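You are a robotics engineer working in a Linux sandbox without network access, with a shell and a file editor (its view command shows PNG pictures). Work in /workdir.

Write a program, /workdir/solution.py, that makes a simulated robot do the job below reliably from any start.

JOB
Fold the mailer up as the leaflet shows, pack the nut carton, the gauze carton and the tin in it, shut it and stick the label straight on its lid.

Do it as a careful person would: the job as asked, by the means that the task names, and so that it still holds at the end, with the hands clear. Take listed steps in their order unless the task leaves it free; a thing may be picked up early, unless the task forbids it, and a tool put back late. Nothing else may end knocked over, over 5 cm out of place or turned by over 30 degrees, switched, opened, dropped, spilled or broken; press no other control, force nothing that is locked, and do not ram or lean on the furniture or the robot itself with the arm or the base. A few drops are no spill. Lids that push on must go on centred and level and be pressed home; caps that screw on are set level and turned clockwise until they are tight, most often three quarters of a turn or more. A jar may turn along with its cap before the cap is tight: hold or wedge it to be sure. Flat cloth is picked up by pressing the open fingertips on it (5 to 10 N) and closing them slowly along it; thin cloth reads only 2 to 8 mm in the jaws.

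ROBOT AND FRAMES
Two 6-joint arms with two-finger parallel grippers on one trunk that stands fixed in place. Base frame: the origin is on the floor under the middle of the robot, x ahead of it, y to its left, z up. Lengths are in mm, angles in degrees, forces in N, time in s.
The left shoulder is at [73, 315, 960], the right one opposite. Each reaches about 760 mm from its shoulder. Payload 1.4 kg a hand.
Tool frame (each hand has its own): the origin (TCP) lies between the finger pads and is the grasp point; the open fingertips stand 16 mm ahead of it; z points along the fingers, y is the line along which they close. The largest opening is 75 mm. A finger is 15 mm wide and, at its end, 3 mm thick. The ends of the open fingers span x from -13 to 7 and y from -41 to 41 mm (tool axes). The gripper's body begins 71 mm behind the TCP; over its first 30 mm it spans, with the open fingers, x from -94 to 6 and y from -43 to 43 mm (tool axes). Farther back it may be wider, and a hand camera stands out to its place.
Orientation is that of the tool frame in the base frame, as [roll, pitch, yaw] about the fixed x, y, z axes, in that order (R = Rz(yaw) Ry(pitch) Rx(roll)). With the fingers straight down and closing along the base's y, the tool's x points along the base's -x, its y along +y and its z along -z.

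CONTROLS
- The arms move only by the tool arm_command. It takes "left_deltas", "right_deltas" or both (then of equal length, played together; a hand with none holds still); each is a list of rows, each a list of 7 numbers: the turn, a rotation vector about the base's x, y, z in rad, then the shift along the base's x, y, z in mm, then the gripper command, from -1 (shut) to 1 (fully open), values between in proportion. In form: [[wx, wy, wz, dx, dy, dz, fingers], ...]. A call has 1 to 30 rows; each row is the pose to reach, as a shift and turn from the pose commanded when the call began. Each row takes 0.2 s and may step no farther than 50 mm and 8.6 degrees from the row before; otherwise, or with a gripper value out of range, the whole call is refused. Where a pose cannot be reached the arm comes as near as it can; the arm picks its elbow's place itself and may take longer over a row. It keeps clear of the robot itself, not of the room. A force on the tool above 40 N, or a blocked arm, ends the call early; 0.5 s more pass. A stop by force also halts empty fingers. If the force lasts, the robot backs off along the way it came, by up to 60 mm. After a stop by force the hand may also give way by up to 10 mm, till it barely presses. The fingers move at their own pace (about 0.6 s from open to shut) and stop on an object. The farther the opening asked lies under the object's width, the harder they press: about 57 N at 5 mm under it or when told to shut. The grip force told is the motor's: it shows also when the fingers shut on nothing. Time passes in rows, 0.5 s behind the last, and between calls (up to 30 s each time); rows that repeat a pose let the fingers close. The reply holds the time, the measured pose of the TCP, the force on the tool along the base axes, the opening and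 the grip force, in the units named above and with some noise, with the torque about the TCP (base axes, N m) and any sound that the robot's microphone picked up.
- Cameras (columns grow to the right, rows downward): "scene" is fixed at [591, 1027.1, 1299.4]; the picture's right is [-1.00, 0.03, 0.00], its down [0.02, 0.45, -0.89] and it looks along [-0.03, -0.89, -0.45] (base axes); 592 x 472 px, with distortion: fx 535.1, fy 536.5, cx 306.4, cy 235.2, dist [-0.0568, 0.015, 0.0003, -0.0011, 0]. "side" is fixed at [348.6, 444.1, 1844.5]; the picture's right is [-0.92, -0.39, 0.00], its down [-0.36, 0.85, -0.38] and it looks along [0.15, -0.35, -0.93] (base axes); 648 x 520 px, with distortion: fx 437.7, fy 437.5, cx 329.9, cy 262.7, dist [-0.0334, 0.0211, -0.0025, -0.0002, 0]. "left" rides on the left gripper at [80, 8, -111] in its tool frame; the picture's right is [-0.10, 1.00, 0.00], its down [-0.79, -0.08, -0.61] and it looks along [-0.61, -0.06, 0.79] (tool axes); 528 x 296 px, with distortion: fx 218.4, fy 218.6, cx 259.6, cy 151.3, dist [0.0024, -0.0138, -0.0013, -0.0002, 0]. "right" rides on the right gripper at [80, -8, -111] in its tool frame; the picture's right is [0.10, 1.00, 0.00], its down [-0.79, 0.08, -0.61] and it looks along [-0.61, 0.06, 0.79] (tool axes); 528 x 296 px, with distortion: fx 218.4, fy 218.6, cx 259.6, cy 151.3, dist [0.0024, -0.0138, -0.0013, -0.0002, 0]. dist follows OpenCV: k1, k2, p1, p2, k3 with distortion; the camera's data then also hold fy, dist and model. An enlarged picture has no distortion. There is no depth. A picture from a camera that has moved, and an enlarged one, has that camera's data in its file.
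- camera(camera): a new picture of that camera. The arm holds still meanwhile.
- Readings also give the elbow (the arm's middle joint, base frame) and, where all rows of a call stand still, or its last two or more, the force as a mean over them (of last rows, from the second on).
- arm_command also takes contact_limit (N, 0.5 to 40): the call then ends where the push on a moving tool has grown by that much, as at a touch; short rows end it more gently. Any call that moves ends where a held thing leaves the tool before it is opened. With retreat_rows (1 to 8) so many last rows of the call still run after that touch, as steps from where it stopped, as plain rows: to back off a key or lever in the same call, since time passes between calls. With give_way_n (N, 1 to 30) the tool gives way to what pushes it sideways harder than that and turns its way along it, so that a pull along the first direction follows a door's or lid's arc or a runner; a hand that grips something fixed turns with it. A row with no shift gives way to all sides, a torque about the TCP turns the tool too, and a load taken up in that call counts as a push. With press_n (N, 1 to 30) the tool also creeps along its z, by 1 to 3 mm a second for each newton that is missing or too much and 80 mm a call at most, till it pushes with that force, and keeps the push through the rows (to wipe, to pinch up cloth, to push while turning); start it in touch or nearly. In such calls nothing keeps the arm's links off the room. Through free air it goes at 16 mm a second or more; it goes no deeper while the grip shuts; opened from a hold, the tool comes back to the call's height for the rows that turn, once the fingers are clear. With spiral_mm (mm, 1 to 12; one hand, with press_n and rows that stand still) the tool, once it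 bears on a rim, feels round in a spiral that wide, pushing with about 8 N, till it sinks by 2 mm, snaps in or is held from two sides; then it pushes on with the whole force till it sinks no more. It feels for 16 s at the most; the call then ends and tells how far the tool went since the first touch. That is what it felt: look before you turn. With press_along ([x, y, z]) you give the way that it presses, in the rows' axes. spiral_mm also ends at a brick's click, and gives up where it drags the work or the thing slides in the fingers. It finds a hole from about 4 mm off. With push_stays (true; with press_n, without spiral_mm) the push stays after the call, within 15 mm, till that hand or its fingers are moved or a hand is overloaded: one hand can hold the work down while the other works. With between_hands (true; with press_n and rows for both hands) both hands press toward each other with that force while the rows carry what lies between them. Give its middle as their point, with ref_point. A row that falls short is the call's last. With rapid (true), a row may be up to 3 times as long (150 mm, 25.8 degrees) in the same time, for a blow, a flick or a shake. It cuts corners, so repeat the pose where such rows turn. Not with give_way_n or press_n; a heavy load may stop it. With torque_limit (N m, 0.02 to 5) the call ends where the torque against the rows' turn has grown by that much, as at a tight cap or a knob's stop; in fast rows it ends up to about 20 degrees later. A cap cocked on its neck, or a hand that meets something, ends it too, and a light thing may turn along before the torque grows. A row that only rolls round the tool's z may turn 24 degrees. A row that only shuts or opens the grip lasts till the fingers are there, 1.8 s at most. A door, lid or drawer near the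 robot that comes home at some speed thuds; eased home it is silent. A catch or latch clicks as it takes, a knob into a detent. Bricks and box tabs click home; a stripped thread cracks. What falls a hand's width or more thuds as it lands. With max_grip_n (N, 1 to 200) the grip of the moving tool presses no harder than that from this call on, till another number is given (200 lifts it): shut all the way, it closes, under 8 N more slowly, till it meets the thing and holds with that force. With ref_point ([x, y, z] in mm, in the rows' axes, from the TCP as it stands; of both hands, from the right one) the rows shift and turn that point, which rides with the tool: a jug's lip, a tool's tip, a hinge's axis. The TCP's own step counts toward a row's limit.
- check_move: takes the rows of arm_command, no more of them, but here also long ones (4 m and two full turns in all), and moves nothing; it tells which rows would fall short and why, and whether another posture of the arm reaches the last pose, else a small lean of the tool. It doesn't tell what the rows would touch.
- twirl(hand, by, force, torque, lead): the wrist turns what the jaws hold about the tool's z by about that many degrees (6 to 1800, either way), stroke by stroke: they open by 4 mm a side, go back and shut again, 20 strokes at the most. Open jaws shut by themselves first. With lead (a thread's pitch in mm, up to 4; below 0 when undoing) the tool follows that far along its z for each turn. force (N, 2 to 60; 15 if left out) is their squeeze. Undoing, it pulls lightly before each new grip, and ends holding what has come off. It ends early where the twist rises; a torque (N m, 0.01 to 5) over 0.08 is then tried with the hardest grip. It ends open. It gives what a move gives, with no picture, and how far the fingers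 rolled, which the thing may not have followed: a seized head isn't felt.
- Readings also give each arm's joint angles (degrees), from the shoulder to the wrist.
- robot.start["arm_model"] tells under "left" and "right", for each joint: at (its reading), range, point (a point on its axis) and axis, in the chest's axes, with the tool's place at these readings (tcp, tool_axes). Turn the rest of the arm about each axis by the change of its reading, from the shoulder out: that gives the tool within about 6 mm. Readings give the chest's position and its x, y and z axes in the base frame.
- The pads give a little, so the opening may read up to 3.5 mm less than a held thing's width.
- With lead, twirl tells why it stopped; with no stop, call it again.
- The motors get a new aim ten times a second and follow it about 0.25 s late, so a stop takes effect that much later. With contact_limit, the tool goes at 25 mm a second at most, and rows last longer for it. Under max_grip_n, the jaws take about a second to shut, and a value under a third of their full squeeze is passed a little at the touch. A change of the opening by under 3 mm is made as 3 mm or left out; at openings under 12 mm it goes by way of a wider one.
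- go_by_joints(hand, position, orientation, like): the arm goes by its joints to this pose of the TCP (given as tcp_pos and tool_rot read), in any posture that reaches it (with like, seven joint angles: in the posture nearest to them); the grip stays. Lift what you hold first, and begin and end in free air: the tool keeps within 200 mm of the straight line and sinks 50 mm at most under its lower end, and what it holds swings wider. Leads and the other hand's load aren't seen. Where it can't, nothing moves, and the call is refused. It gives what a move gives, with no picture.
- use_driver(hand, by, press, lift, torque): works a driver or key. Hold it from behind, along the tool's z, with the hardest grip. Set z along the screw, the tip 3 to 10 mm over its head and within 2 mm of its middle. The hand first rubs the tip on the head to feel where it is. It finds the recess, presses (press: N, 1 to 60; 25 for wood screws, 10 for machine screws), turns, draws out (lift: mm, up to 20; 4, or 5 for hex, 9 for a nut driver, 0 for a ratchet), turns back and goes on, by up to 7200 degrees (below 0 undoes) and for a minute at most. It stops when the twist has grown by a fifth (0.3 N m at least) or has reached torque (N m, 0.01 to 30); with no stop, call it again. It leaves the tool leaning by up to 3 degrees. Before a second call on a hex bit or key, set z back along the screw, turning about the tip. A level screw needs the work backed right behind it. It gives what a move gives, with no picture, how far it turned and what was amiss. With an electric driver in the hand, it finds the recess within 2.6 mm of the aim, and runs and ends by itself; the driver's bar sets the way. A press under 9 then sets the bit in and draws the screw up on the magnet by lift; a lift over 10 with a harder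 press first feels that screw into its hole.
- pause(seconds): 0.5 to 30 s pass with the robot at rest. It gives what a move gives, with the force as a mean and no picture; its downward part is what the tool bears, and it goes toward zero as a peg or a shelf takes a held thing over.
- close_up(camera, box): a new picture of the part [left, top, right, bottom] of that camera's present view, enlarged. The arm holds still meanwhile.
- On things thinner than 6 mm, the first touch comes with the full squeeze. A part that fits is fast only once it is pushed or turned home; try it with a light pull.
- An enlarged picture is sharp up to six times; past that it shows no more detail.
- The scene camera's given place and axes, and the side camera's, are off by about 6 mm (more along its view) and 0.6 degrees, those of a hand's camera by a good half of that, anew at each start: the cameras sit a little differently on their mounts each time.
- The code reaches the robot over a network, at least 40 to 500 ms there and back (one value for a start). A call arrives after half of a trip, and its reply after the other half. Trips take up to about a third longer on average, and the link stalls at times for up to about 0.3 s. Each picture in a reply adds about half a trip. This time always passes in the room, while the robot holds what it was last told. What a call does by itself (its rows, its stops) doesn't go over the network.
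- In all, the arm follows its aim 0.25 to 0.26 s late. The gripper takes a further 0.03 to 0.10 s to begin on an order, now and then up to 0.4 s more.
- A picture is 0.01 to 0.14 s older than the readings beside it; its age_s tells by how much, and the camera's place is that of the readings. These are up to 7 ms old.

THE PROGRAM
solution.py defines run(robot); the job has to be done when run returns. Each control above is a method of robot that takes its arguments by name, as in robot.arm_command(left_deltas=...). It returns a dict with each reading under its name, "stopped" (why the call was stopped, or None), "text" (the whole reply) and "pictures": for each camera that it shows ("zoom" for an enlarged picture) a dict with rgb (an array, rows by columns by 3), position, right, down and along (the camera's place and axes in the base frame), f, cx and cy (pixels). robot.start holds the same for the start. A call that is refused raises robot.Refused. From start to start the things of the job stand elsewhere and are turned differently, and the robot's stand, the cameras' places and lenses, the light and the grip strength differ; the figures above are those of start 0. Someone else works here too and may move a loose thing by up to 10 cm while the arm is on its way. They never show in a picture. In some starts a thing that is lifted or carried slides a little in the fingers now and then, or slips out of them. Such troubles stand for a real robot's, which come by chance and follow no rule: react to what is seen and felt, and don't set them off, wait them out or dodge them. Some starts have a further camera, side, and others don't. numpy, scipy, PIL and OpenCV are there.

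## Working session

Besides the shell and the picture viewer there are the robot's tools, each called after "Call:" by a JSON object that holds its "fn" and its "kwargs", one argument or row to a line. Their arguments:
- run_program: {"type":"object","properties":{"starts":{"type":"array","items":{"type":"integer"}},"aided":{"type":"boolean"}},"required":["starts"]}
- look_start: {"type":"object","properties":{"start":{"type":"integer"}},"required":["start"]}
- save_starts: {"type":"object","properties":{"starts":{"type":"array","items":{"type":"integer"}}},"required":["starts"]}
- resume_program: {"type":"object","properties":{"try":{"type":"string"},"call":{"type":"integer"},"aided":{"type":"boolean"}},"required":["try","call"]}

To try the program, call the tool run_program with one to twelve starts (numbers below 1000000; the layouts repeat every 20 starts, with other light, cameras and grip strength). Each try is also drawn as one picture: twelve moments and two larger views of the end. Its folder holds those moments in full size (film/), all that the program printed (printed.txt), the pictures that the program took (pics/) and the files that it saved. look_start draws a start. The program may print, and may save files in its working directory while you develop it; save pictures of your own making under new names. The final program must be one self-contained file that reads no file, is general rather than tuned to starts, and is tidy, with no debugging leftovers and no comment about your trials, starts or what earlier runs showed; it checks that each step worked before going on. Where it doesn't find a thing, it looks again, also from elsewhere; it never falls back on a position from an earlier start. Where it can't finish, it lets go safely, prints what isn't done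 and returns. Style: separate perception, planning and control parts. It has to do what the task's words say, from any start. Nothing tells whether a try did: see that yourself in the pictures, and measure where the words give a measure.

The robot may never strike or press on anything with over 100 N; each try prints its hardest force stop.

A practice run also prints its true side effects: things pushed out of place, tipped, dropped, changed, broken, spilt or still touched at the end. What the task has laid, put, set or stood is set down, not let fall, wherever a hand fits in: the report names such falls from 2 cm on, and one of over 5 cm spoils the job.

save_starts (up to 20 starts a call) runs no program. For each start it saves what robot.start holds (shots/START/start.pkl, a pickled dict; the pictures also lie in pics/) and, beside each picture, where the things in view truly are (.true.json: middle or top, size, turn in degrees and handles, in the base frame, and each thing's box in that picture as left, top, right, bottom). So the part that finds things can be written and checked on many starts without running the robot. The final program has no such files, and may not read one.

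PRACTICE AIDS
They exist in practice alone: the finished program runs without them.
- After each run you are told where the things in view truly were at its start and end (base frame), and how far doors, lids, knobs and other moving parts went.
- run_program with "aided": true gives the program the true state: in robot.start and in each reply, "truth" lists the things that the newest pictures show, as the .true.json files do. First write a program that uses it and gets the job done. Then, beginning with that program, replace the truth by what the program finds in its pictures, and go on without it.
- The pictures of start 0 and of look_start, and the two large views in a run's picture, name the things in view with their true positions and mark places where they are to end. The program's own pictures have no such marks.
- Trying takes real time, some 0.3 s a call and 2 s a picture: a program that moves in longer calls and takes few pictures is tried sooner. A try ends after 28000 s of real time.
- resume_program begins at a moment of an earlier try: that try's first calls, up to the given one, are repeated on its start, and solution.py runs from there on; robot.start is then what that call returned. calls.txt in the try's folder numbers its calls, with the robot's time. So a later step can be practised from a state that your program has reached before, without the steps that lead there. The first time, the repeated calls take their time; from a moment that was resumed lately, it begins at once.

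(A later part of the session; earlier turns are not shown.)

```bash
cd /workdir && for s in 25 30; do grep -A7 "== fold_wings" runs/086_start$s/log.txt | cut -c1-150; done; grep -h "moved mailer" runs/086*/log.txt | wc -l; grep -h near runs/086*/log.txt | awk '{print $2}' | sort -n | head -70 | tr '\n' ' '; grep -h near runs/086*/log.txt | wc -l; ls runs/086_start25; tail -42 runs/086_start25/calls.txt | head -20 | cut -c1-140
```

```text
== fold_wings 2234s cpu 94s
   near 0.60/128
   moved mailer [378.0, 35.0, 741.0] [405.0, -28.0, 741.0] -92.0 -95.0
   moved nut carton [378.0, 66.0, 751.0] [406.0, 3.0, 751.0] -2.0 -4.0
   moved gauze carton [404.0, 8.0, 751.0] [430.0, -56.0, 751.0] 89.0 86.0
   moved tin [357.0, 9.0, 751.0] [383.0, -53.0, 751.0] 70.0 68.0
   ! stopped in row 1 (left hand): the force on the tool passed its limit at 88 N (the readings are from after the stop)
   FAILED stopped in row 1 (left hand): the force on the tool passed its limit at 88 N (the readings are from after the stop); the commanded pose is n
== fold_wings 2190s cpu 74s
   near 0.61/117
   moved mailer [382.0, 12.0, 741.0] [410.0, -51.0, 741.0] -89.0 -91.0
   moved nut carton [380.0, 43.0, 751.0] [409.0, -20.0, 751.0] 1.0 -2.0
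   moved tin [360.0, -15.0, 751.0] [388.0, -78.0, 751.0] 82.0 80.0
   ! heard: thud
grip 2.6 l[-47. -55.5 40.7] e[5.7 2.3 -3.3] F[-2. -2. -1.] M[35. -2. 97.] 7 70 tL=92 iL=88
look27 fit 0.12 10s [383.  17. -88.] | [ 8. 26.] 2 ERR tL=82/92 ERR iL=98/88
15
-0.12/193 -0.08/252 0.32/328 0.34/130 0.37/136 0.38/128 0.38/133 0.39/147 0.41/158 0.41/161 0.41/242 0.41/322 0.42/161 0.43/246 0.43/248 0.43/249 0.44/132 0.44/188 0.45/169 0.45/169 0.45/250 0.46/169 0.46/181 0.46/193 0.46/224 0.46/228 0.46/230 0.46/287 0.47/137 0.47/166 0.47/188 0.47/249 0.48/171 0.48/176 0.48/180 0.49/146 0.49/182 0.49/231 0.49/235 0.49/251 0.49/310 0.50/173 0.50/184 0.50/199 0.50/236 0.51/296 0.51/301 0.52/172 0.52/209 0.52/211 0.52/312 0.52/80 0.53/116 0.53/176 0.53/181 0.53/235 0.53/309 0.54/134 0.54/188 0.54/223 0.54/224 0.54/250 0.54/251 0.54/251 0.54/282 0.54/80 0.55/160 0.55/164 0.55/217 0.55/233 190
calls.txt
ck_build_left_side_529.7.pkl
ck_build_right_side_812.2.pkl
ck_centre_blank_111.8.pkl
ck_fold_wings_1298.7.pkl
ck_pack_items_1091.9.pkl
ck_raise_long_walls_213.4.pkl
film
film.png
log.txt
mont0.jpg
mont1.jpg
mont2.jpg
pics
printed.txt
solution.py
views.pkl
514 1296.9 s arm_command
515 1297.2 s close_up
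516 1298.7 s pause
517 1303.7 s arm_command
518 1303.9 s camera
519 1306.6 s arm_command
520 1307.8 s arm_command
521 1309.1 s arm_command
522 1310.5 s arm_command
523 1311.2 s arm_command
524 1312.4 s arm_command
525 1314.3 s arm_command
526 1315.5 s arm_command
527 1317.6 s arm_command
528 1318.6 s go_by_joints
529 1321.8 s arm_command
530 1322.7 s go_by_joints
531 1325.9 s arm_command
532 1326.1 s close_up
533 1326.5 s close_up
```

```bash
cd /workdir && for f in runs/086*/log.txt; do awk -v f=$f '/^==/{s=$2} /moved/{if(s!="centre_blank") print substr(f,15,2),s,"|",substr(p,1,30),"|",$0} {if($0!~/moved/)p=$0}' $f; done | cut -c1-170; grep -B3 -A6 "near -" runs/086*/log.txt | cut -c10-190; python3 -c "
import cv2,glob
print(sorted(glob.glob('/workdir/runs/086_start25/pics/*png'))[-30:-20])"
```

```text
24 build_right_side | grip 2.2 l[-42.6 -55.3 40.8] e |    moved mailer [358.0, 0.0, 742.0] [377.0, 79.0, 742.0] -97.0 -92.0
25 build_right_side | grip 2.5 l[-41.9 -55.3 40.3] e |    moved mailer [363.0, -14.0, 742.0] [380.0, 29.0, 742.0] -92.0 -92.0
25 pack_items | set 41.7 l[-33.1 -5.4 6.6] e[1 |    moved tin [359.0, 5.0, 751.0] [357.0, 9.0, 751.0] 72.0 70.0
25 fold_wings |    near 0.60/128 |    moved mailer [378.0, 35.0, 741.0] [405.0, -28.0, 741.0] -92.0 -95.0
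25 fold_wings |    near 0.60/128 |    moved nut carton [378.0, 66.0, 751.0] [406.0, 3.0, 751.0] -2.0 -4.0
25 fold_wings |    near 0.60/128 |    moved gauze carton [404.0, 8.0, 751.0] [430.0, -56.0, 751.0] 89.0 86.0
25 fold_wings |    near 0.60/128 |    moved tin [357.0, 9.0, 751.0] [383.0, -53.0, 751.0] 70.0 68.0
25 fold_wings |    FAILED stopped in row 1 (le |    moved tin [392.0, 60.0, 774.0] [387.0, 66.0, 774.0] -137.0 -143.0
30 build_right_side | grip 2.4 l[-41.6 -55. 39.3] e[ |    moved mailer [371.0, -7.0, 742.0] [381.0, 48.0, 742.0] -94.0 -92.0
30 pack_items | grip 47.4 l[-342.7 -45. 11.2]  |    moved tin [356.0, -7.0, 839.0] [357.0, -11.0, 839.0] 74.0 74.0
30 fold_wings |    near 0.61/117 |    moved mailer [382.0, 12.0, 741.0] [410.0, -51.0, 741.0] -89.0 -91.0
30 fold_wings |    near 0.61/117 |    moved nut carton [380.0, 43.0, 751.0] [409.0, -20.0, 751.0] 1.0 -2.0
30 fold_wings |    near 0.61/117 |    moved tin [360.0, -15.0, 751.0] [388.0, -78.0, 751.0] 82.0 80.0
30 fold_wings |    FAILED the mailer cannot be |    moved tin [344.0, 37.0, 785.0] [357.0, 36.0, 785.0] -111.0 -114.0
31 raise_long_walls |    near -0.12/193 |    FAILED the mailer has been moved
31 pack_items |    ! stopped in row 8 (left ha |    moved gauze carton [424.0, 5.0, 751.0] [436.0, -2.0, 751.0] 95.0 95.0
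31 pack_items | set 0.0 l[34.6 24.3 19.9] e[-7 |    moved gauze carton [436.0, -2.0, 751.0] [436.0, 16.0, 751.0] 95.0 100.0
31 pack_items |    near 0.56/134 |    moved mailer [402.0, 23.0, 741.0] [422.0, -14.0, 741.0] -86.0 -87.0
31 pack_items |    near 0.56/134 |    moved gauze carton [433.0, 17.0, 751.0] [452.0, -21.0, 751.0] 93.0 92.0
31 pack_items |    near 0.56/134 |    moved tin [387.0, -4.0, 751.0] [406.0, -41.0, 751.0] 49.0 48.0
31 pack_items |    near 0.56/134 |    moved gauze carton [411.0, 120.0, 752.0] [425.0, 98.0, 752.0] 112.0 96.0
31 pack_items |    near 0.56/134 |    moved tin [368.0, 105.0, 752.0] [379.0, 96.0, 752.0] 67.0 49.0
31 pack_items | grip 2.2 l[-40.8 -52.4 38.6] e |    moved tin [378.0, 53.0, 752.0] [383.0, 7.0, 752.0] 48.0 47.0
31 shut_lid | pressed r[50.4 13.4 113.6] e[4 |    moved nut carton [404.0, 33.0, 762.0] [385.0, 32.0, 762.0] 1.0 -15.0
31 shut_lid | pressed r[50.4 13.4 113.6] e[4 |    moved gauze carton [426.0, 72.0, 751.0] [417.0, 64.0, 751.0] 96.0 80.0
31 shut_lid | pressed r[50.4 13.4 113.6] e[4 |    moved tin [380.0, 67.0, 751.0] [372.0, 73.0, 751.0] 49.0 33.0
31 shut_lid | pressed r[50.4 13.4 113.6] e[4 |    moved nut carton [385.0, 32.0, 762.0] [366.0, 23.0, 762.0] -15.0 -32.0
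31 shut_lid | pressed r[50.4 13.4 113.6] e[4 |    moved gauze carton [417.0, 64.0, 751.0] [407.0, 44.0, 751.0] 80.0 63.0
31 shut_lid | pressed r[50.4 13.4 113.6] e[4 |    moved tin [372.0, 73.0, 751.0] [366.0, 66.0, 751.0] 33.0 16.0
31 shut_lid | down r[58.6 -9.7 70.4] e[-3.6  |    moved nut carton [366.0, 23.0, 762.0] [386.0, 17.0, 762.0] -32.0 -27.0
31 shut_lid | down r[58.6 -9.7 70.4] e[-3.6  |    moved gauze carton [407.0, 44.0, 751.0] [425.0, 43.0, 751.0] 63.0 69.0
31 shut_lid | down r[58.6 -9.7 70.4] e[-3.6  |    moved tin [366.0, 66.0, 751.0] [382.0, 61.0, 751.0] 16.0 22.0
31 shut_lid | down r[58.6 -9.7 70.4] e[-3.6  |    moved nut carton [386.0, 17.0, 762.0] [410.0, 23.0, 762.0] -27.0 -37.0
31 shut_lid | down r[58.6 -9.7 70.4] e[-3.6  |    moved gauze carton [425.0, 43.0, 751.0] [452.0, 42.0, 751.0] 69.0 59.0
31 shut_lid | down r[58.6 -9.7 70.4] e[-3.6  |    moved tin [382.0, 61.0, 751.0] [413.0, 68.0, 751.0] 22.0 12.0
31 shut_lid | dipped l[20.1 -37.9 58.7] e[-0 |    moved nut carton [409.0, 23.0, 762.0] [415.0, 20.0, 762.0] -37.0 -35.0
31 shut_lid | dipped l[20.1 -37.9 58.7] e[-0 |    moved gauze carton [452.0, 42.0, 751.0] [457.0, 41.0, 751.0] 59.0 61.0
31 shut_lid | dipped l[20.1 -37.9 58.7] e[-0 |    moved tin [413.0, 68.0, 751.0] [417.0, 66.0, 751.0] 12.0 14.0
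31 shut_lid | pressed r[47.9 5.3 104. ] e[6. |    moved nut carton [416.0, 22.0, 761.0] [409.0, 22.0, 761.0] -36.0 -39.0
31 shut_lid | pressed r[47.9 5.3 104. ] e[6. |    moved gauze carton [459.0, 42.0, 751.0] [453.0, 40.0, 751.0] 60.0 56.0
33 build_right_side | grip 2.4 l[-41.6 -53.3 40.6] e |    moved mailer [372.0, -12.0, 742.0] [380.0, 53.0, 742.0] -95.0 -92.0
35 build_right_side | grip 2.3 l[-42.2 -54.8 39.4] e |    moved mailer [381.0, 27.0, 742.0] [390.0, 142.0, 742.0] -88.0 -90.0
35 shut_lid | dipped l[21.2 -39.2 59.5] e[0. |    moved tin [373.0, -3.0, 751.0] [377.0, -4.0, 751.0] -67.0 -66.0
35 shut_lid | pressed r[49.6 17.1 112. ] e[5 |    moved gauze carton [427.0, 2.0, 751.0] [421.0, -2.0, 751.0] -84.0 -89.0
35 shut_lid | pressed r[49.6 17.1 112. ] e[5 |    moved tin [379.0, -4.0, 751.0] [372.0, -4.0, 751.0] -66.0 -71.0
35 shut_lid | pressed r[49.6 17.1 112. ] e[5 |    moved nut carton [391.0, 57.0, 751.0] [386.0, 55.0, 751.0] 1.0 -4.0
35 shut_lid | pressed r[49.6 17.1 112. ] e[5 |    moved gauze carton [421.0, -2.0, 751.0] [411.0, -6.0, 751.0] -89.0 -93.0
35 shut_lid | pressed r[49.6 17.1 112. ] e[5 |    moved tin [372.0, -4.0, 751.0] [362.0, -5.0, 751.0] -71.0 -75.0
39 build_right_side | grip 2.5 l[-42.6 -55.3 40.7] e |    moved mailer [378.0, 51.0, 742.0] [389.0, 184.0, 742.0] -98.0 -92.0
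start31/log.txt-   near 0.61/176
start31/log.txt-pry l[-38.7 -23.4 73.3] e[3.9 -7.5 7.1] F[-6. -11. 1.] M[-6. 29. 26.] -1 27 F=8 B=26 oR=2
start31/log.txt-look4 fit 0.63 3s [391. -34. -94.] tilt=9 B=9 | [ 1. -0.] 0
start31/log.txt:   near -0.12/193
start31/log.txt-   FAILED the mailer has been moved
start31/log.txt-look5 fit 0.63 1s [391. -35. -94.] | [ 1. -0.] 0
start31/log.txt:   near -0.08/252
start31/log.txt-grip 2.6 l[-37.4 -26.5 135.1] e[1. 5.6 5.9] F[2. 2. -0.] M[-7. 42. 47.] 1 56 B=56 oL=2
start31/log.txt-front l[-35.9 -30.6 50. ] e[-0.9 -7.1 -1.2] F[-3. -6. 3.] M[-2. 24. 4.] -2 1 F=105 B=25 oR=0
start31/log.txt-look6 fit 0.63 3s [374. -33. -97.] tilt=24 F=55 B=24 | [ 2. -0.] 0
start31/log.txt-   near 0.58/257
start31/log.txt-front l[-26.7 -63.6 54.7] e[1.7 -2.4 0.2] F[-4. -4. -0.] M[-7. 16. 2.] 2 0 F=84 oL=-0
start31/log.txt-front l[-26.2 -18.8 40.7] e[1.2 0.9 -0.8] F[-4. -5. 3.] M[-7. 16. 1.] 2 0 F=134
['/workdir/runs/086_start25/pics/530_zoom.png', '/workdir/runs/086_start25/pics/531_zoom.png', '/workdir/runs/086_start25/pics/532_zoom.png', '/workdir/runs/086_start25/pics/533_zoom.png', '/workdir/runs/086_start25/pics/536_zoom.png', '/workdir/runs/086_start25/pics/538_zoom.png', '/workdir/runs/086_start25/pics/540_left.png', '/workdir/runs/086_start25/pics/552_left.png', '/workdir/runs/086_start25/pics/563_zoom.png', '/workdir/runs/086_start25/pics/564_zoom.png']
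```

```bash
cd /workdir && sed -n '/pack_items/,/shut_lid/p' runs/086_start31/log.txt | grep -v 'why\|gap \|^wing' | cut -c1-170; grep -n "def grasping" -B8 -A28 src/plan.py
```

```text
== pack_items 1980s cpu 77s
   near 0.58/168
grip 2.2 l[-42.6 -55.2 37.8] e[0.8 1.6 0.5] F[3. 2. -0.] M[-3. 15. 2.] 2 1
look25 fit 0.62 1s [386.  18. -87.] | [ 2. -0.] 0
   located gauze carton [ 3.4 -9.   0. ] -1
   seen [ 0.  -2.5  0. ] 0.62
grip 51.1 l[-255.3 98.3 12.9] e[-0.4 0.4 0.6] F[-0. 0. 2.] M[-4. 16. 1.] 1 0 lid=0
   near 0.59/204
grip 51.1 l[21.1 10.2 93.5] e[1.9 2.8 3. ] F[-3. -3. 1.] M[-4. 16. 1.] 1 0
   ! stopped in row 8 (left hand): the held thing left the tool
   moved gauze carton [424.0, 5.0, 751.0] [436.0, -2.0, 751.0] 95.0 95.0
set 0.0 l[34.6 24.3 19.9] e[-7.6 -6.3 -13.4] F[-5. -5. 6.] M[1. 24. 1.] 2 0
   moved gauze carton [436.0, -2.0, 751.0] [436.0, 16.0, 751.0] 95.0 100.0
look26 fit 0.57 1s [389.  14. -80.] | [ 2. -1.] 0
   shows gauze carton (array([ 9.5, 30. ]), -1) 1.1
   near 0.56/159
grip 2.2 l[-40.7 -53. 39.7] e[-0.9 -0.2 -1.8] F[2. 2. -0.] M[-2. 15. 2.] 2 0 F=91 iR=99
look27 fit 0.60 1s [388.  20. -87.] | [2. 0.] 0
   located tin [  7.9 -10.4   0. ] 46
   seen [ 1.5 -1.   0. ] 0.77
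grip 47.0 l[-307.5 65. 12.1] e[1.8 -0.1 1.4] F[0. -0. 3.] M[-4. 16. 1.] 2 0
   near 0.57/239
grip 47.0 l[23.4 -19.5 91.5] e[1.6 2.5 5. ] F[-3. -4. -0.] M[-4. 16. 1.] 2 0
set 47.0 l[27.5 -12.3 4.7] e[1.5 0.3 1.8] F[-3. -3. 1.] M[-4. 14. 1.] 1 0
look28 fit 0.58 1s [386.  18. -87.] | [ 3. -0.] 0
   shows tin (array([ 28.5, -15.5]), 0) 0.77
   located nut carton [-8.5 -2.3  0. ] -1
   FAILED no clear pose for the left hand
look29 fit 0.58 1s [386.  18. -87.] | [ 3. -0.] 0
   shows nut carton False 0.0
   shows nut carton False 0.11
   near 0.56/134
   moved mailer [402.0, 23.0, 741.0] [422.0, -14.0, 741.0] -86.0 -87.0
   moved gauze carton [433.0, 17.0, 751.0] [452.0, -21.0, 751.0] 93.0 92.0
   moved tin [387.0, -4.0, 751.0] [406.0, -41.0, 751.0] 49.0 48.0
   moved gauze carton [411.0, 120.0, 752.0] [425.0, 98.0, 752.0] 112.0 96.0
   moved tin [368.0, 105.0, 752.0] [379.0, 96.0, 752.0] 67.0 49.0
grip 2.2 l[-41.4 -50.6 39.1] e[0.1 -2.6 -1.5] F[1. 3. -0.] M[-25. 16. 2.] 3 0 iL=87 tL=93
look30 fit 0.60 1s [384.  -5. -87.] | [ 2. -0.] 0 ERR tL=82/93 ERR iL=98/87
   located nut carton [-8.5 -2.3  0. ] -1
   FAILED no clear pose for the left hand
look31 fit 0.58 1s [384.  -5. -87.] | [ 2. -0.] 0 ERR tL=82/93
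   shows nut carton False 0.0
   shows nut carton False 0.0
   located nut carton [-8.  -1.2  0. ] -1
   FAILED no clear pose for the left hand
look32 fit 0.59 1s [384.  -5. -87.] | [ 2. -0.] 0 ERR tL=82/93
   shows nut carton False 0.0
   shows nut carton False 0.01
   located nut carton [-6.9  3.2  0. ] -1
   FAILED no clear pose for the right hand
look33 fit 0.60 1s [384.  -5. -87.] | [ 2. -0.] 0 ERR tL=82/93
   shows nut carton False 0.0
   shows nut carton False 0.03
   near 0.55/160
grip 2.2 l[-40.8 -52.4 38.6] e[-0.8 -0.9 -0.6] F[1. 3. -1.] M[-4. 15. 2.] 2 0
   moved tin [378.0, 53.0, 752.0] [383.0, 7.0, 752.0] 48.0 47.0
look34 fit 0.60 1s [386. -51. -87.] | [ 1. -0.] 0 ERR tL=82/93 ERR iL=98/87
   located nut carton [-8.5 -2.1  0. ] -1
   seen [ 0.  -0.5  0. ] 0.63
grip 41.8 l[-254. 151.1 12.7] e[-1.6 0.5 0.8] F[0. 0. 2.] M[-4. 17. 1.] 1 0
   near 0.58/229
grip 41.8 l[-31. -6. 92.7] e[3. 3. 3.8] F[-4. -2. -1.] M[-4. 17. 1.] 1 0
set 41.8 l[-27.1 -1.8 21. ] e[-4.9 -1.2 -14.5] F[3. 0. 5.] M[-4. 18. 1.] 1 0
look35 fit 0.57 1s [386. -51. -87.] | [ 0. -0.] 0 ERR tL=82/93 ERR iL=98/87
   shows nut carton (array([-22.5,   9.5]), 0) 1.28
   things [('gau', [-52.0, 28.0, 11.0], 2), ('tin', [-53.0, -18.0, 11.0], -47), ('nut', [-28.0, 3.0, 28.0], -89), ('lab', [431.0, -65.0, 75.0], -30)]
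== fold_wings 2569s cpu 95s
   near 0.55/164
grip 2.2 l[-40.5 -52.8 38.3] e[-1.3 -0.6 0.1] F[0. -0. 2.] M[-4. 16. 2.] 1 0
look36 fit 0.58 0s [384.  13. -87.] | [2. 0.] 0 ERR iL=98/87 ERR tL=82/92
peak r[40.3 30.5 131.1] e[-0.8 -2.1 -1.6] F[-1. 3. -1.] M[-4. 17. 1.] 1 0
look37 fit 0.53 1s [384.  12. -87.] wR=87 | [ 2. -0.] 0 ERR iL=98/87 ERR tL=82/92
look38 fit 0.55 1s [385.  12. -87.] | [ 2. -0.] 0 ERR tL=82/92
   near 0.48/176
grip 2.2 r[32.1 -53.8 36.6] e[-2. 0.7 1.9] F[-2. 2. -0.] M[-4. 15. 2.] 1 0 wR=87
look39 fit 0.54 0s [382.  11. -87.] wR=82 | [ 3. -2.] 0 ERR wR=82/87 ERR iL=98/87
peak l[-36.6 27.6 127.8] e[2.7 -1.4 3.5] F[-0. -1. 2.] M[-5. 16. 1.] 1 0
look40 fit 0.54 1s [383.   9. -87.] lid=-3 wL=87 wR=89 | [ 3. -2.] 0 ERR iL=98/87
look41 fit 0.54 1s [382.  11. -87.] tuck=-3 | [ 2. -0.] 0 ERR tL=82/92
== shut_lid 2842s cpu 101s
475-        return [goal] if i else leaving(goal, F, inward, depth, 10)[::-1] + [goal]
476-    turns = fan(facing(G @ pointing, G[:, 1]), leans, range(-36, 37, 12), range(-84, 85, 14), weights)
477-    return turns, [partial(stage, i) for i in range(len(arc))]
478-
479-
480-GRIPS = {'front': ('front', 38, -94, 37), 'back': ('lid', 58, 210, 52), 'tuck': ('tuck', -5, 255, 42)}
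481-
482-
483:def grasping(world, hand, wall, states):
484-    """The fingers take a wall from above (the back wall by the lid), on the hand's own side, and carry it through
485-    these states."""
486-    panel, x, y, lean = GRIPS[wall]
487-    F, k = world.panels()[panel], -SIDE[hand]
488-
489-    def path(R, inward):
490-        pose, touch = placed(R, apply(F, (k * (x - inward), y, CARD / 2))), tuple(carried_by(panel))
491-        goals = [Goal(pose @ frame(p=-back * UP), 36, touch=touch) for back in (60, 0)]
492-        poses = carrying(world, pose, panel, [{}] + states)[1:]
493-        return goals + [Goal(P, 0, folds=folds, touch=touch, alone=True) for P, folds in zip(poses, states)]
494-    along = F[:3, :2] @ (-k * np.tan(np.radians(lean)), -np.sign(y))
495-    turns = fan(facing(along, F[:3, 2]), swings=range(-15, 16, 5), weights=(0, 5, 0))
496-    return [(cost + inward / 12, R, inward) for cost, R in turns for inward in (0, 12, 24, 36)], path
497-
498-
499-def turning(world, name, angle):
500-    """The shut fingertips take an ear or a wing round its upright crease and ease it back."""
501-    k, m, G, now = ACROSS[name[-1]], -1 if name.startswith('front') else 1, world.ground[:3, :3], world.folds[name]
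502-    x, y, most = (129, 186, 1.5) if name.startswith('wing') else (121, 90, 1.0)
503-
504-    def stage(a, force, end, R):
505-        F = world.panels(**{name: a})[name]
506-        pose = behind(F, name, (x * k, y * m), (0, -m), 0, R)
507-        if pose is None or -apply(inverse(F) @ pose, foremost(R, F[:3, 2]))[2] > 8:
508-            return []
509-        goal = Goal(pose, 0, force * F[:3, 2], {name: a}, (name,))
510-        return ([goal] + leaving(goal, F, (0, -m), 30, 14))[::end] if end else [goal]
511-    stages = [partial(stage, a, min(most, (a - now) / 25), -1 if a == now else 0)
```

```bash
cd /workdir && sed -n '/pack_items/,/fold_wings/p' runs/086_start39/log.txt | grep -v 'why\|gap \|^wing' | cut -c1-170 | tail -22; for s in 24 32 33 39; do echo; echo $s; sed -n '/shut_lid/,$p' runs/086_start$s/log.txt | grep -v '^lid' | cut -c1-200 | awk '/FAILED/{n++} n<1'; done
```

```text
look23 fit 0.62 1s [388.  21. -88.] | [-0.  0.] 0
   shows gauze carton (array([25.5, 25. ]), 1) 0.65
   located tin [-2.1  0.9  0. ] 2
   seen [-3.  1.  0.] 0.54
grip 47.2 l[-363.5 -79.9 11.2] e[-0.2 1.4 2.3] F[0. -1. 6.] M[6. 6. 1.] -0 0
   near 0.61/230
grip 47.2 l[22.4 -19.6 93.3] e[2.6 2.6 3.2] F[-4. -2. -1.] M[6. 6. 1.] -0 0
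set 47.2 l[28.8 -13.1 5.1] e[0.2 1.1 1.4] F[-3. -3. 0.] M[5. 4. 1.] -0 0
look24 fit 0.61 1s [386.  20. -87.] | [ 0. -1.] 0
   shows tin (array([ 30. , -13.5]), 0) 0.76
   located nut carton [2.4 1.6 0. ] 1
   seen [1. 0. 0.] 0.84
grip 41.8 l[-342.4 74.5 11.3] e[-0.5 0.1 2.2] F[0. -0. 2.] M[5. 5. 1.] -1 0
   ! stopped in row 6 (left hand): the held thing left the tool
   near 0.54/224
grip 0.0 l[-28.3 -4.5 95.1] e[0.3 1.5 1.4] F[-3. -2. -0.] M[5. 5. 1.] -1 0
   FAILED the nut carton is not in the fingers
look25 fit 0.61 1s [386.  20. -87.] | [ 0. -1.] 0
   shows nut carton False 0.0
   shows nut carton (array([27.1,  6. ]), 9) 0.17
   things [('gau', [26.0, 29.0, 11.0], 1), ('tin', [28.0, -17.0, 11.0], -63), ('nut', [-306.0, 74.0, 18.0], 0), ('lab', [238.0, 34.0, 75.0], -29)]
== fold_wings 2121s cpu 74s

24
== shut_lid 2468s cpu 99s
   near 0.41/242
grip 2.2 l[25. 59. 199.4] e[0. 0.8 0.7] F[-3. -5. -0.] M[2. -5. 1.] -0 0 lid=-1
look34 fit 0.48 4s [376.  17. -87.] lid=11 tuck=49 | [-2.  1.] 0
peak l[14.6 -35.8 86.3] e[0.4 -2.1 0.8] F[-0. 1. 3.] M[2. -4. 1.] -1 0
look35 fit 0.47 5s [378.  18. -87.] lid=50 wL=94 | [-0.  1.] 0
  why left z [-0.3  0.5 -0.8] x [ 0.  -0.9 -0.5] [joint,self,room,arms] [ 6. -7. -7. -7.] at [0 8 8 8] of 9 q [ 67.2  32.9  80.8  77.2 124.6  80.4]
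     gap 0 {'front': (4, 1), 'lid': (3, -7)}
  why left z [ 0.3  0.5 -0.8] x [-0.  -0.9 -0.5] [joint,self,room,arms] [40. -7. -7. -7.] at [1 8 8 8] of 9 q [ 58.3   6.7 132.1   7.9 104.8  49.7]
     gap 0 {'front': (0, 0), 'lid': (7, -7)}

32
== shut_lid 2352s cpu 82s
   near 0.49/251
grip 2.3 l[1. 59.3 197. ] e[0. 0.4 3.2] F[-1. 0. 2.] M[-10. -3. 1.] 2 0 tuck=2 wL=88
look34 fit 0.50 3s [378.  20. -88.] B=92 lid=11 tuck=47 | [4. 0.] 0
peak l[13.8 -35.7 85. ] e[1.3 -2.7 1.5] F[-0. 1. 3.] M[-10. -3. 1.] 1 0
look35 fit 0.50 6s [378.  20. -89.] lid=50 wL=94 | [5. 0.] 0
  why left z [ 0.3  0.5 -0.8] x [-0.  -0.9 -0.5] [joint,self,room,arms] [39. -6. -7. -6.] at [1 8 8 8] of 9 q [ 57.7   5.6 133.1   7.6 103.8  48. ]
     gap 0 {'front': (0, 1), 'lid': (7, -7)}
  why left z [-0.3  0.5 -0.8] x [ 0.  -0.9 -0.5] [joint,self,room,arms] [ 6. -8. -8. -8.] at [0 8 8 8] of 9 q [ 67.2  31.1  83.2  75.7 124.9  78.8]
     gap 0 {'front': (4, 1), 'lid': (3, -7)}

33
== shut_lid 2329s cpu 85s
   near 0.43/246
  why left z [ 0.5  0.9 -0.1] x [-0.9  0.5 -0. ] [joint,self,room,arms] [-2.  7.  7.  7.] at [10 10 10 10] of 12 q [ 70.8  38.6 144.5 -87.3 135.2 -83.7]
     gap 0 {}
  why left z [ 0.5  0.9 -0.1] x [-0.9  0.5 -0. ] [joint,self,room,arms] [-4.  7.  7.  7.] at [10 10 10 10] of 12 q [ 70.1  38.1 147.3 -89.6 134.5 -83.8]
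     gap 0 {}

39
== shut_lid 2421s cpu 81s
   near 0.54/251
  why left z [ 0.5 -0.  -0.9] x [-0.9 -0.  -0.5] [joint,self,room,arms] [-2. 12. 12. 12.] at [ 0 10 10 10] of 12 q [ 30.7  45.3  34.   87.2  66.2 -52.3]
     gap 0 {}
  why left z [ 0.5  0.8 -0.1] x [-0.8  0.5 -0.1] [joint,self,room,arms] [-3. 11. 11. 11.] at [10 10 10 10] of 12 q [ 68.9  36.4 147.9 -87.9 130.  -82.9]
     gap 0 {}
```

```bash
cd /workdir && sed -n 1,345p src/plan.py
```

```text
BEAM_FRONT, BEAM_TOP = 166.0, 862.0
HAND_MARGINS = vec(*[0, 2, 5, 7] * 2, 8, 8, 10, 8, 8)
DRAG_PRESS, PRY_GAP, GRIP_DEPTH = 8.0, 66.0, 20.0
FINGER_BACK, PALM = vec(-14, 0, 1), vec(6, 0, -56)
HOME = vec(385, 0, -89)
ACROSS = {'L': -1, 'R': 1}
OTHER = {'left': 'right', 'right': 'left'}


class Failed(Exception):
    """A step could not be done."""


class Moved(Failed):
    """A thing is no longer where it was seen."""


class Goal:
    """A true tool pose to pass through: the opening there, a force to push with, the folds expected by then and the
    panels that the fingers are meant to touch; alone, if the other hand has left by then; snug, by how much the
    usual margins are cut."""

    def __init__(self, pose, gap=None, push=(0, 0, 0), folds=None, touch=(), alone=False, snug=0):
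        self.pose, self.gap, self.push = pose, gap, vec(*push)
        self.folds, self.touch, self.alone, self.snug = folds or {}, touch, alone, snug


def thinned(points, cell):
    return points[np.unique(np.round(points / cell).astype(int), axis=0, return_index=True)[1]]


def filled(solid, cell):
    """Points spread through a convex solid."""
    size = np.linalg.norm(np.ptp(solid, axis=0))
    shares = np.linspace(0, 1, int(size / cell) + 2)[:, None, None, None]
    return thinned((solid[:, None] * shares + solid[None] * (1 - shares)).reshape(-1, 3), cell)


class Shape:
    """Convex solids that move together."""

    def __init__(self, solids, cell):
        planes = [np.unique(ConvexHull(s).equations.round(4), axis=0) for s in solids]
        self.solids, self.planes = solids, np.vstack(planes)
        self.first = np.cumsum([0] + [len(p) for p in planes[:-1]])
        self.points = thinned(np.vstack([filled(s, cell) for s in solids]), cell)
        self.low, self.high = self.points.min(0) - 50, self.points.max(0) + 50

    def distances(self, pose, cloud):
        """From each solid to the nearest point of the cloud, 50 mm at most."""
        local = apply(inverse(pose), cloud)
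        local = local[((local > self.low) & (local < self.high)).all(1)]
        if not len(local):
            return np.full(len(self.first), 50.0)
        heights = self.planes[:, :3] @ local.T + self.planes[:, 3:]
        return np.minimum([part.max(0).min() for part in np.split(heights, self.first[1:])], 50)


@lru_cache(None)
def hand_shape(hand, gap):
    return Shape(hand_solids(hand, gap), 12)


FINGER_POINTS = np.vstack([filled(hand_solids('left', 0)[k], 1.5) for k in (0, 1, 4, 5)])
ARM_SHAPES = [(link, Shape([solid], 25)) for link, solid in ARM_SOLIDS]


def _panel_points():
    grid = np.mgrid[-240:241:8, -128:297:8].reshape(2, -1).T
    points = {}
    for index, name in enumerate(PANELS):
        flat = np.vstack([grid[off_outline(name, grid) < 0], EDGE_POINT[EDGE_PANEL == index]])
        points[name] = np.column_stack([flat, np.full(len(flat), CARD / 2)])
    return points


PANEL_POINTS = _panel_points()


def foremost(R, direction, gap=0.0):
    """The point of the fingertips (tool frame) that leads when the tool, turned by R, goes this way."""
    corners = np.array([(x, k * (gap / 2 + y), 16) for x in (-3, 6) for y in (0, 2) for k in (-1, 1)])
    weights = np.exp(2 * corners @ (R.T @ unit(direction)))
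    return weights @ corners / weights.sum()


def placed(R, point, part=TIP):
    """The tool pose that brings this part of the tool to a point."""
    return frame(R, point - R @ part)


def fan(R, leans=(0,), swings=(0,), twists=(0,), weights=(1, 1, 1)):
    """Orientations round R, each with a cost: leant about its x, swung about the closing line, twisted about the
    fingers; and each of them also half a turn round."""
    out = []
    for angles in product(leans, swings, twists):
        turned = R @ rot((1, 0, 0), angles[0]) @ rot((0, 1, 0), angles[1]) @ rot(UP, angles[2])
        cost = np.dot(weights, np.square(angles)) / 900
        out += [(cost, turned), (cost, turned * (-1, -1, 1))]
    return out


def facing(z, y):
    """Tool orientation with the fingers along z, closing along y."""
    return aim(z, np.cross(y, z))


def elbow_room(shape, frames, arms):
    """What is left over the margin to the other arm; it counts for less than room elsewhere."""
    return 0.5 * min(shape.distances(frames[6], arms).min() - 8,
                     *(part.distances(frames[link], arms)[0] - 8 for link, part in ARM_SHAPES[1:]))


def beam_room(points):
    return np.maximum(points[:, 0] - BEAM_FRONT, points[:, 2] - BEAM_TOP).min()


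class Planner:
    """Finds hand orientations and ways that are in reach and clear of everything."""

    def __init__(self, world):
        self.world, self.solids, self.things, self.laden = world, {}, {}, set()
        self.random = np.random.default_rng(0)

    def avoid(self, name, solid):
        self.solids[name], self.things[name] = solid, filled(solid, np.ptp(solid, axis=0).max() / 14)

    def table_room(self, places):
        """For each place (x, y, yaw), how far the flat blank stays from the other things."""
        taken, origin = np.zeros((700, 700), np.uint8), vec(-200, -700)
        for solid in self.solids.values():
            cv2.fillConvexPoly(taken, cv2.convexHull(np.round((solid[:, :2] - origin) / 2).astype(np.int32)), 1)
        taken[:, :int(BEAM_FRONT - 40 - origin[0]) // 2] = 1
        free = 2 * (cv2.distanceTransform(1 - taken, cv2.DIST_L2, 5) - cv2.distanceTransform(taken, cv2.DIST_L2, 5))
        x, y, turn = places[..., 0], places[..., 1], np.radians(places[..., 2])
        c, s, room = np.cos(turn), np.sin(turn), np.inf
        for u, v in thinned(EDGE_POINT, 9):
            cells = np.clip(np.round((np.stack([x + c * u - s * v, y + s * u + c * v], -1) - origin) / 2), 0, 699).astype(int)
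            room = np.minimum(room, free[cells[..., 1], cells[..., 0]])
        return room

    def home(self):
        """The best place (x, y, yaw) to fold the blank in."""
        places = HOME + np.moveaxis(np.mgrid[-10:16:5, -120:121:3, -12:13:2], 0, -1).reshape(-1, 3)
        room = self.table_room(places)
        cost = np.square((places - HOME) / (10, 100, 4)).sum(1) + np.maximum(0, 5 - room) ** 2 / 6 + np.maximum(0, 1 - room / 30)
        return places[cost.argmin()]

    def way_home(self, home, table_edge):
        """Places through which the blank can be dragged home, from where it lies."""
        cell, first = vec(15, 15, 7.5), (-4, -18, -24)
        places = home + cell * (np.moveaxis(np.indices((22, 37, 49)), 0, -1) + first)
        cost = 1 + np.maximum(0, 20 - self.table_room(places)) ** 2 / 40 + np.maximum(0, places[..., 0] - 450) / 60
        cost += np.maximum(0, table_edge + 90 - places[..., 0] + 45 * np.sin(np.radians(places[..., 2])))
        now = self.world.x[[0, 1, 5]] - home
        start = tuple(np.clip(np.round(vec(*now[:2], wrap(now[2])) / cell) - first, 0, np.subtract(cost.shape, 1)).astype(int))
        steps = [(step, np.linalg.norm(step)) for step in product((-1, 0, 1), repeat=3) if any(step)]
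        todo, onward = [(0.0, tuple(-i for i in first), None)], {}
        while start not in onward:
            total, node, towards = heappop(todo)
            if node not in onward:
                onward[node] = towards
                for step, length in steps:
                    near = tuple(a + b for a, b in zip(node, step))
                    if near not in onward and all(0 <= i < n for i, n in zip(near, cost.shape)):
                        heappush(todo, (total + length * cost[near], near, node))
        way, node = [self.world.ground], onward[start] or start
        while node:
            way.append(flat_frame(*places[node]))
            node = onward[node]
        return way

    def mailer_cloud(self, folds=None, panels=PANELS):
        frames = self.world.panels(**(folds or {}))
        cloud = np.vstack([np.zeros((0, 3))] + [apply(frames[name], PANEL_POINTS[name]) for name in panels])
        return cloud[cloud[:, 2] > TABLE + 4]

    def commanded(self, hand, q, push):
        """The joint angles that the robot is told, and checks for collisions with itself."""
        return q - self.world.x[self.world.at[hand]][:6] + (strain(hand, q, push) if push is not None and push.any() else 0)

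    def arm_cloud(self, hand, pose, gap, push=None):
        points, q = hand_shape(hand, round(gap)).points, joints_for(hand, pose)
        if q is None:
            return apply(pose, points)
        parts = []
        for frames in link_frames(hand, q), link_frames(hand, self.commanded(hand, q, push)):
            parts += [apply(frames[6], points)] + [apply(frames[link], shape.points) for link, shape in ARM_SHAPES]
        return thinned(np.vstack(parts), 12)

    def swept(self, hand, goals):
        return thinned(np.vstack([self.arm_cloud(hand, g.pose, g.gap, g.push) for g in goals]), 12)

    def room(self, folds=None, without=()):
        return np.vstack([self.mailer_cloud(folds, [p for p in PANELS if p not in without]), *self.things.values()])

    def joint_room(self, hand, q, push=None):
        """How many degrees the tightest joint has left while it pushes."""
        both = np.array([self.commanded(hand, q, None), self.commanded(hand, q, push)])
        return min((both - LIMITS[:, 0]).min(), (LIMITS[:, 1] - both).min(), both[:, 2].min() - 25) - 3

    def reaches(self, hand, pose):
        q = joints_for(hand, pose)
        return q is not None and self.joint_room(hand, q) > -2

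    def clearance(self, hand, q, gap, room, arms, tips=None):
        """What is left over the margins round the arm. Fingertips may touch unless they are given a margin."""
        frames, shape = link_frames(hand, q), hand_shape(hand, round(gap))
        heights = np.array([(solid @ frames[6][2, :3]).min() for solid in shape.solids]) + frames[6][2, 3] - TABLE - CARD
        left = np.minimum(shape.distances(frames[6], room), heights)
        if tips is None:
            left[[0, 4]] = 50
        left = (left - np.maximum(HAND_MARGINS, tips or 0)).min()
        if tips and hand in self.laden:
            tip = apply(frames[6], TIP)
            left = min(left, np.linalg.norm(room - tip, axis=1).min(initial=tip[2] - TABLE) - 50)
        own = np.vstack([apply(frames[6], shape.points)] + [apply(frames[k], s.points) for k, s in ARM_SHAPES[1:]])
        left = min(left, beam_room(own) - 8)
        for link, part in ARM_SHAPES:
            left = min(left, part.distances(frames[link], room[::4] if link > 1 else own[:len(shape.points)])[0] - (6 if link > 1 else 15))
        return min(left, elbow_room(shape, frames, arms))

    def rate(self, hand, goals, arms, rooms, limit=np.inf):
        """What these goals cost for want of room; infinite if they are out of reach, collide or cost over the limit."""
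        joints = [joints_for(hand, g.pose) for g in goals]
        if not goals or any(q is None or self.joint_room(hand, q) < 0 for q in joints):
            return np.inf
        slack = min(self.joint_room(hand, q, g.push) for q, g in zip(joints, goals))
        cost, tight = np.inf if slack < 0 else max(0, 1 - slack / 8) ** 2, 0.0
        for q, goal in sorted(zip(joints, goals), key=lambda _: self.random.random()):
            if cost + tight >= limit:
                return np.inf
            key = (*goal.folds.items(), *goal.touch)
            if key not in rooms:
                rooms[key] = self.room(goal.folds, goal.touch), self.mailer_cloud(goal.folds, goal.touch)
            room, touched = rooms[key]
            touched = touched[(touched - goal.pose[:3, 3]) @ goal.pose[:3, 2] < -38]
            left = goal.snug + self.clearance(hand, q, goal.gap, np.vstack([room, touched]), arms[:0] if goal.alone else arms)
            if goal.push.any():
                told = link_frames(hand, self.commanded(hand, q, goal.push))
                left = min(left, elbow_room(hand_shape(hand, round(goal.gap)), told, arms),
                           beam_room(apply(told[6], hand_shape(hand, round(goal.gap)).points)))
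            tight = max(tight, np.inf if left < -4 else 2 * max(0, 1 - left / 8) ** 2 + 2 * max(0, -left))
        return cost + tight

    def choose(self, hand, options, path, arms=np.zeros((0, 3))):
        """Of options (cost, *arguments), the one whose path(*arguments) is cheapest, counting want of room. Returns its
        cost and its goals. A list of paths is gone through in turn, the options being orientations."""
        if isinstance(path, list):
            return self.chain(hand, options, path, arms)
        rooms, best = {}, (np.inf, None)
        for cost, *arguments in sorted(options, key=lambda option: option[0]):
            if cost >= best[0]:
                break
            goals = path(*arguments)
            cost += self.rate(hand, goals, arms, rooms, best[0] - cost)
            if cost < best[0]:
                best = cost, goals
        if best[1] is None:
            raise Failed(f'no clear pose for the {hand} hand')
        return best

    def chain(self, hand, turns, stages, arms):
        """Best-first search for an orientation at each stage that differs little from the one before."""
        flat, order = np.array([R.ravel() for _, R in turns]), count()
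        todo = sorted((cost, next(order), 0, i, [], False) for i, (cost, _) in enumerate(turns))
        rooms, rated, passed = {}, set(), 0
        while todo and passed < 1500:
            cost, _, stage, i, goals, known = heappop(todo)
            if known and stage == len(stages) - 1:
                return cost / len(stages) + 1, goals
            if known:
                passed += 1
                angles = np.degrees(np.arccos(np.clip((flat @ flat[i] - 1) / 2, -1, 1)))
                for k in np.flatnonzero(angles < 19):
                    heappush(todo, (cost + turns[k][0] + (angles[k] / 25) ** 2 - 1, next(order), stage + 1, k, goals, False))
            elif (stage, i) not in rated:
                rated.add((stage, i))
                more = stages[stage](turns[i][1])
                cost += self.rate(hand, more, arms, rooms)
                if cost < np.inf:
                    heappush(todo, (cost, next(order), stage, i, goals + more, True))
        raise Failed(f'the {hand} hand gets no farther than stage {max(rated)[0]} of its stroke')

    def route(self, hand, start, end, gap, arms):
        """Joint angles along a clear way between two poses."""
        room, a, b = self.room(), joints_for(hand, start), joints_for(hand, end)
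        if a is None or b is None:
            raise Failed(f'the {hand} hand cannot get there')
        ends = [(q, min(0.0, self.clearance(hand, q, gap, room, arms, 14) - 1)) for q in (a, b)]

        def steps(p, q):
            return np.linspace(p, q, int(np.abs((q - p) * (1, 1, 1, .6, .5, .3)).max() / 1.5) + 2)[1:]

        def clear(p, q):
            for s in self.random.permutation(steps(p, q)):
                allowed = min(0.0, *(short * (1 - np.abs(s - e).max() / 25) for e, short in ends))
                if self.clearance(hand, s, gap, room, arms, 14) < allowed:
                    return False
            return True

        def beside(pose, spread):
            shift = self.random.uniform(0, spread) * UP - self.random.uniform(0, spread) * pose[:3, 2]
            turn = rot_of(self.random.normal(0, spread / 500, 3))
            q = joints_for(hand, frame(turn @ pose[:3, :3], pose[:3, 3] + shift + self.random.normal(0, spread / 3, 3)))
            return q if q is not None and self.joint_room(hand, q) > 0 else None

        trees, way = ([[a]], [[b]]), [a, b] if clear(a, b) else None
        for attempt in range(400):
            if way:
                break
            mine, theirs = trees[attempt % 2], trees[1 - attempt % 2]
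            branch = mine[self.random.integers(len(mine))]
            q = beside(link_frames(hand, branch[-1])[6], self.random.uniform(30, 130))
            if q is not None and clear(branch[-1], q):
                mine.append(branch + [q])
                meet = min(theirs, key=lambda other: np.abs(other[-1] - q).sum())
                if clear(q, meet[-1]):
                    way = (mine[-1] + meet[::-1])[::-1 if attempt % 2 else 1]
        if not way:
            raise Failed(f'no clear way for the {hand} hand')
        for i in range(len(way) - 2, 0, -1):
            if clear(way[i - 1], way[i + 1]):
                del way[i]
        return [s for p, q in zip(way, way[1:]) for s in steps(p, q)[::-2][::-1]]


def viewing(hand, target, bearing, dip, distance, rolls=(0,)):
    """The hand's camera looks at a point, from about this far, along about this bearing and dip."""
    def path(turn, steeper, farther, off, roll):
        along = rot(UP, bearing + turn) @ rot((0, 1, 0), min(dip + steeper, 89))[:, 0]
        right = rot(along, roll) @ unit(np.cross(UP, along))
        axes = rot(right, off - 16) @ np.column_stack([right, np.cross(along, right), along])
        return [Goal(frame(axes, target - along * (distance + farther)) @ inverse(MOUNTS[hand]), 0)]
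    changes = product(range(-40, 41, 10), range(-18, 19, 6), (-50, 0, 50), (-6, 0, 6), rolls)
    return [(np.square(np.divide(c, (25, 15, 70, 15, 200))).sum(), *c) for c in changes], path


def hovering(hand, middle, ahead, aside, height, lean, slant, twist, gap):
    """The hand hovers near a point on the table; ahead and aside are seen from its shoulder."""
    out = unit((middle - BASE[hand]) * (1, 1, 0))
    across = np.cross(UP, out)
    turns = fan(aim(lean * out + slant * across - UP, rot(UP, twist) @ -out), (-12, 0, 12), (-12, 0, 12))
```

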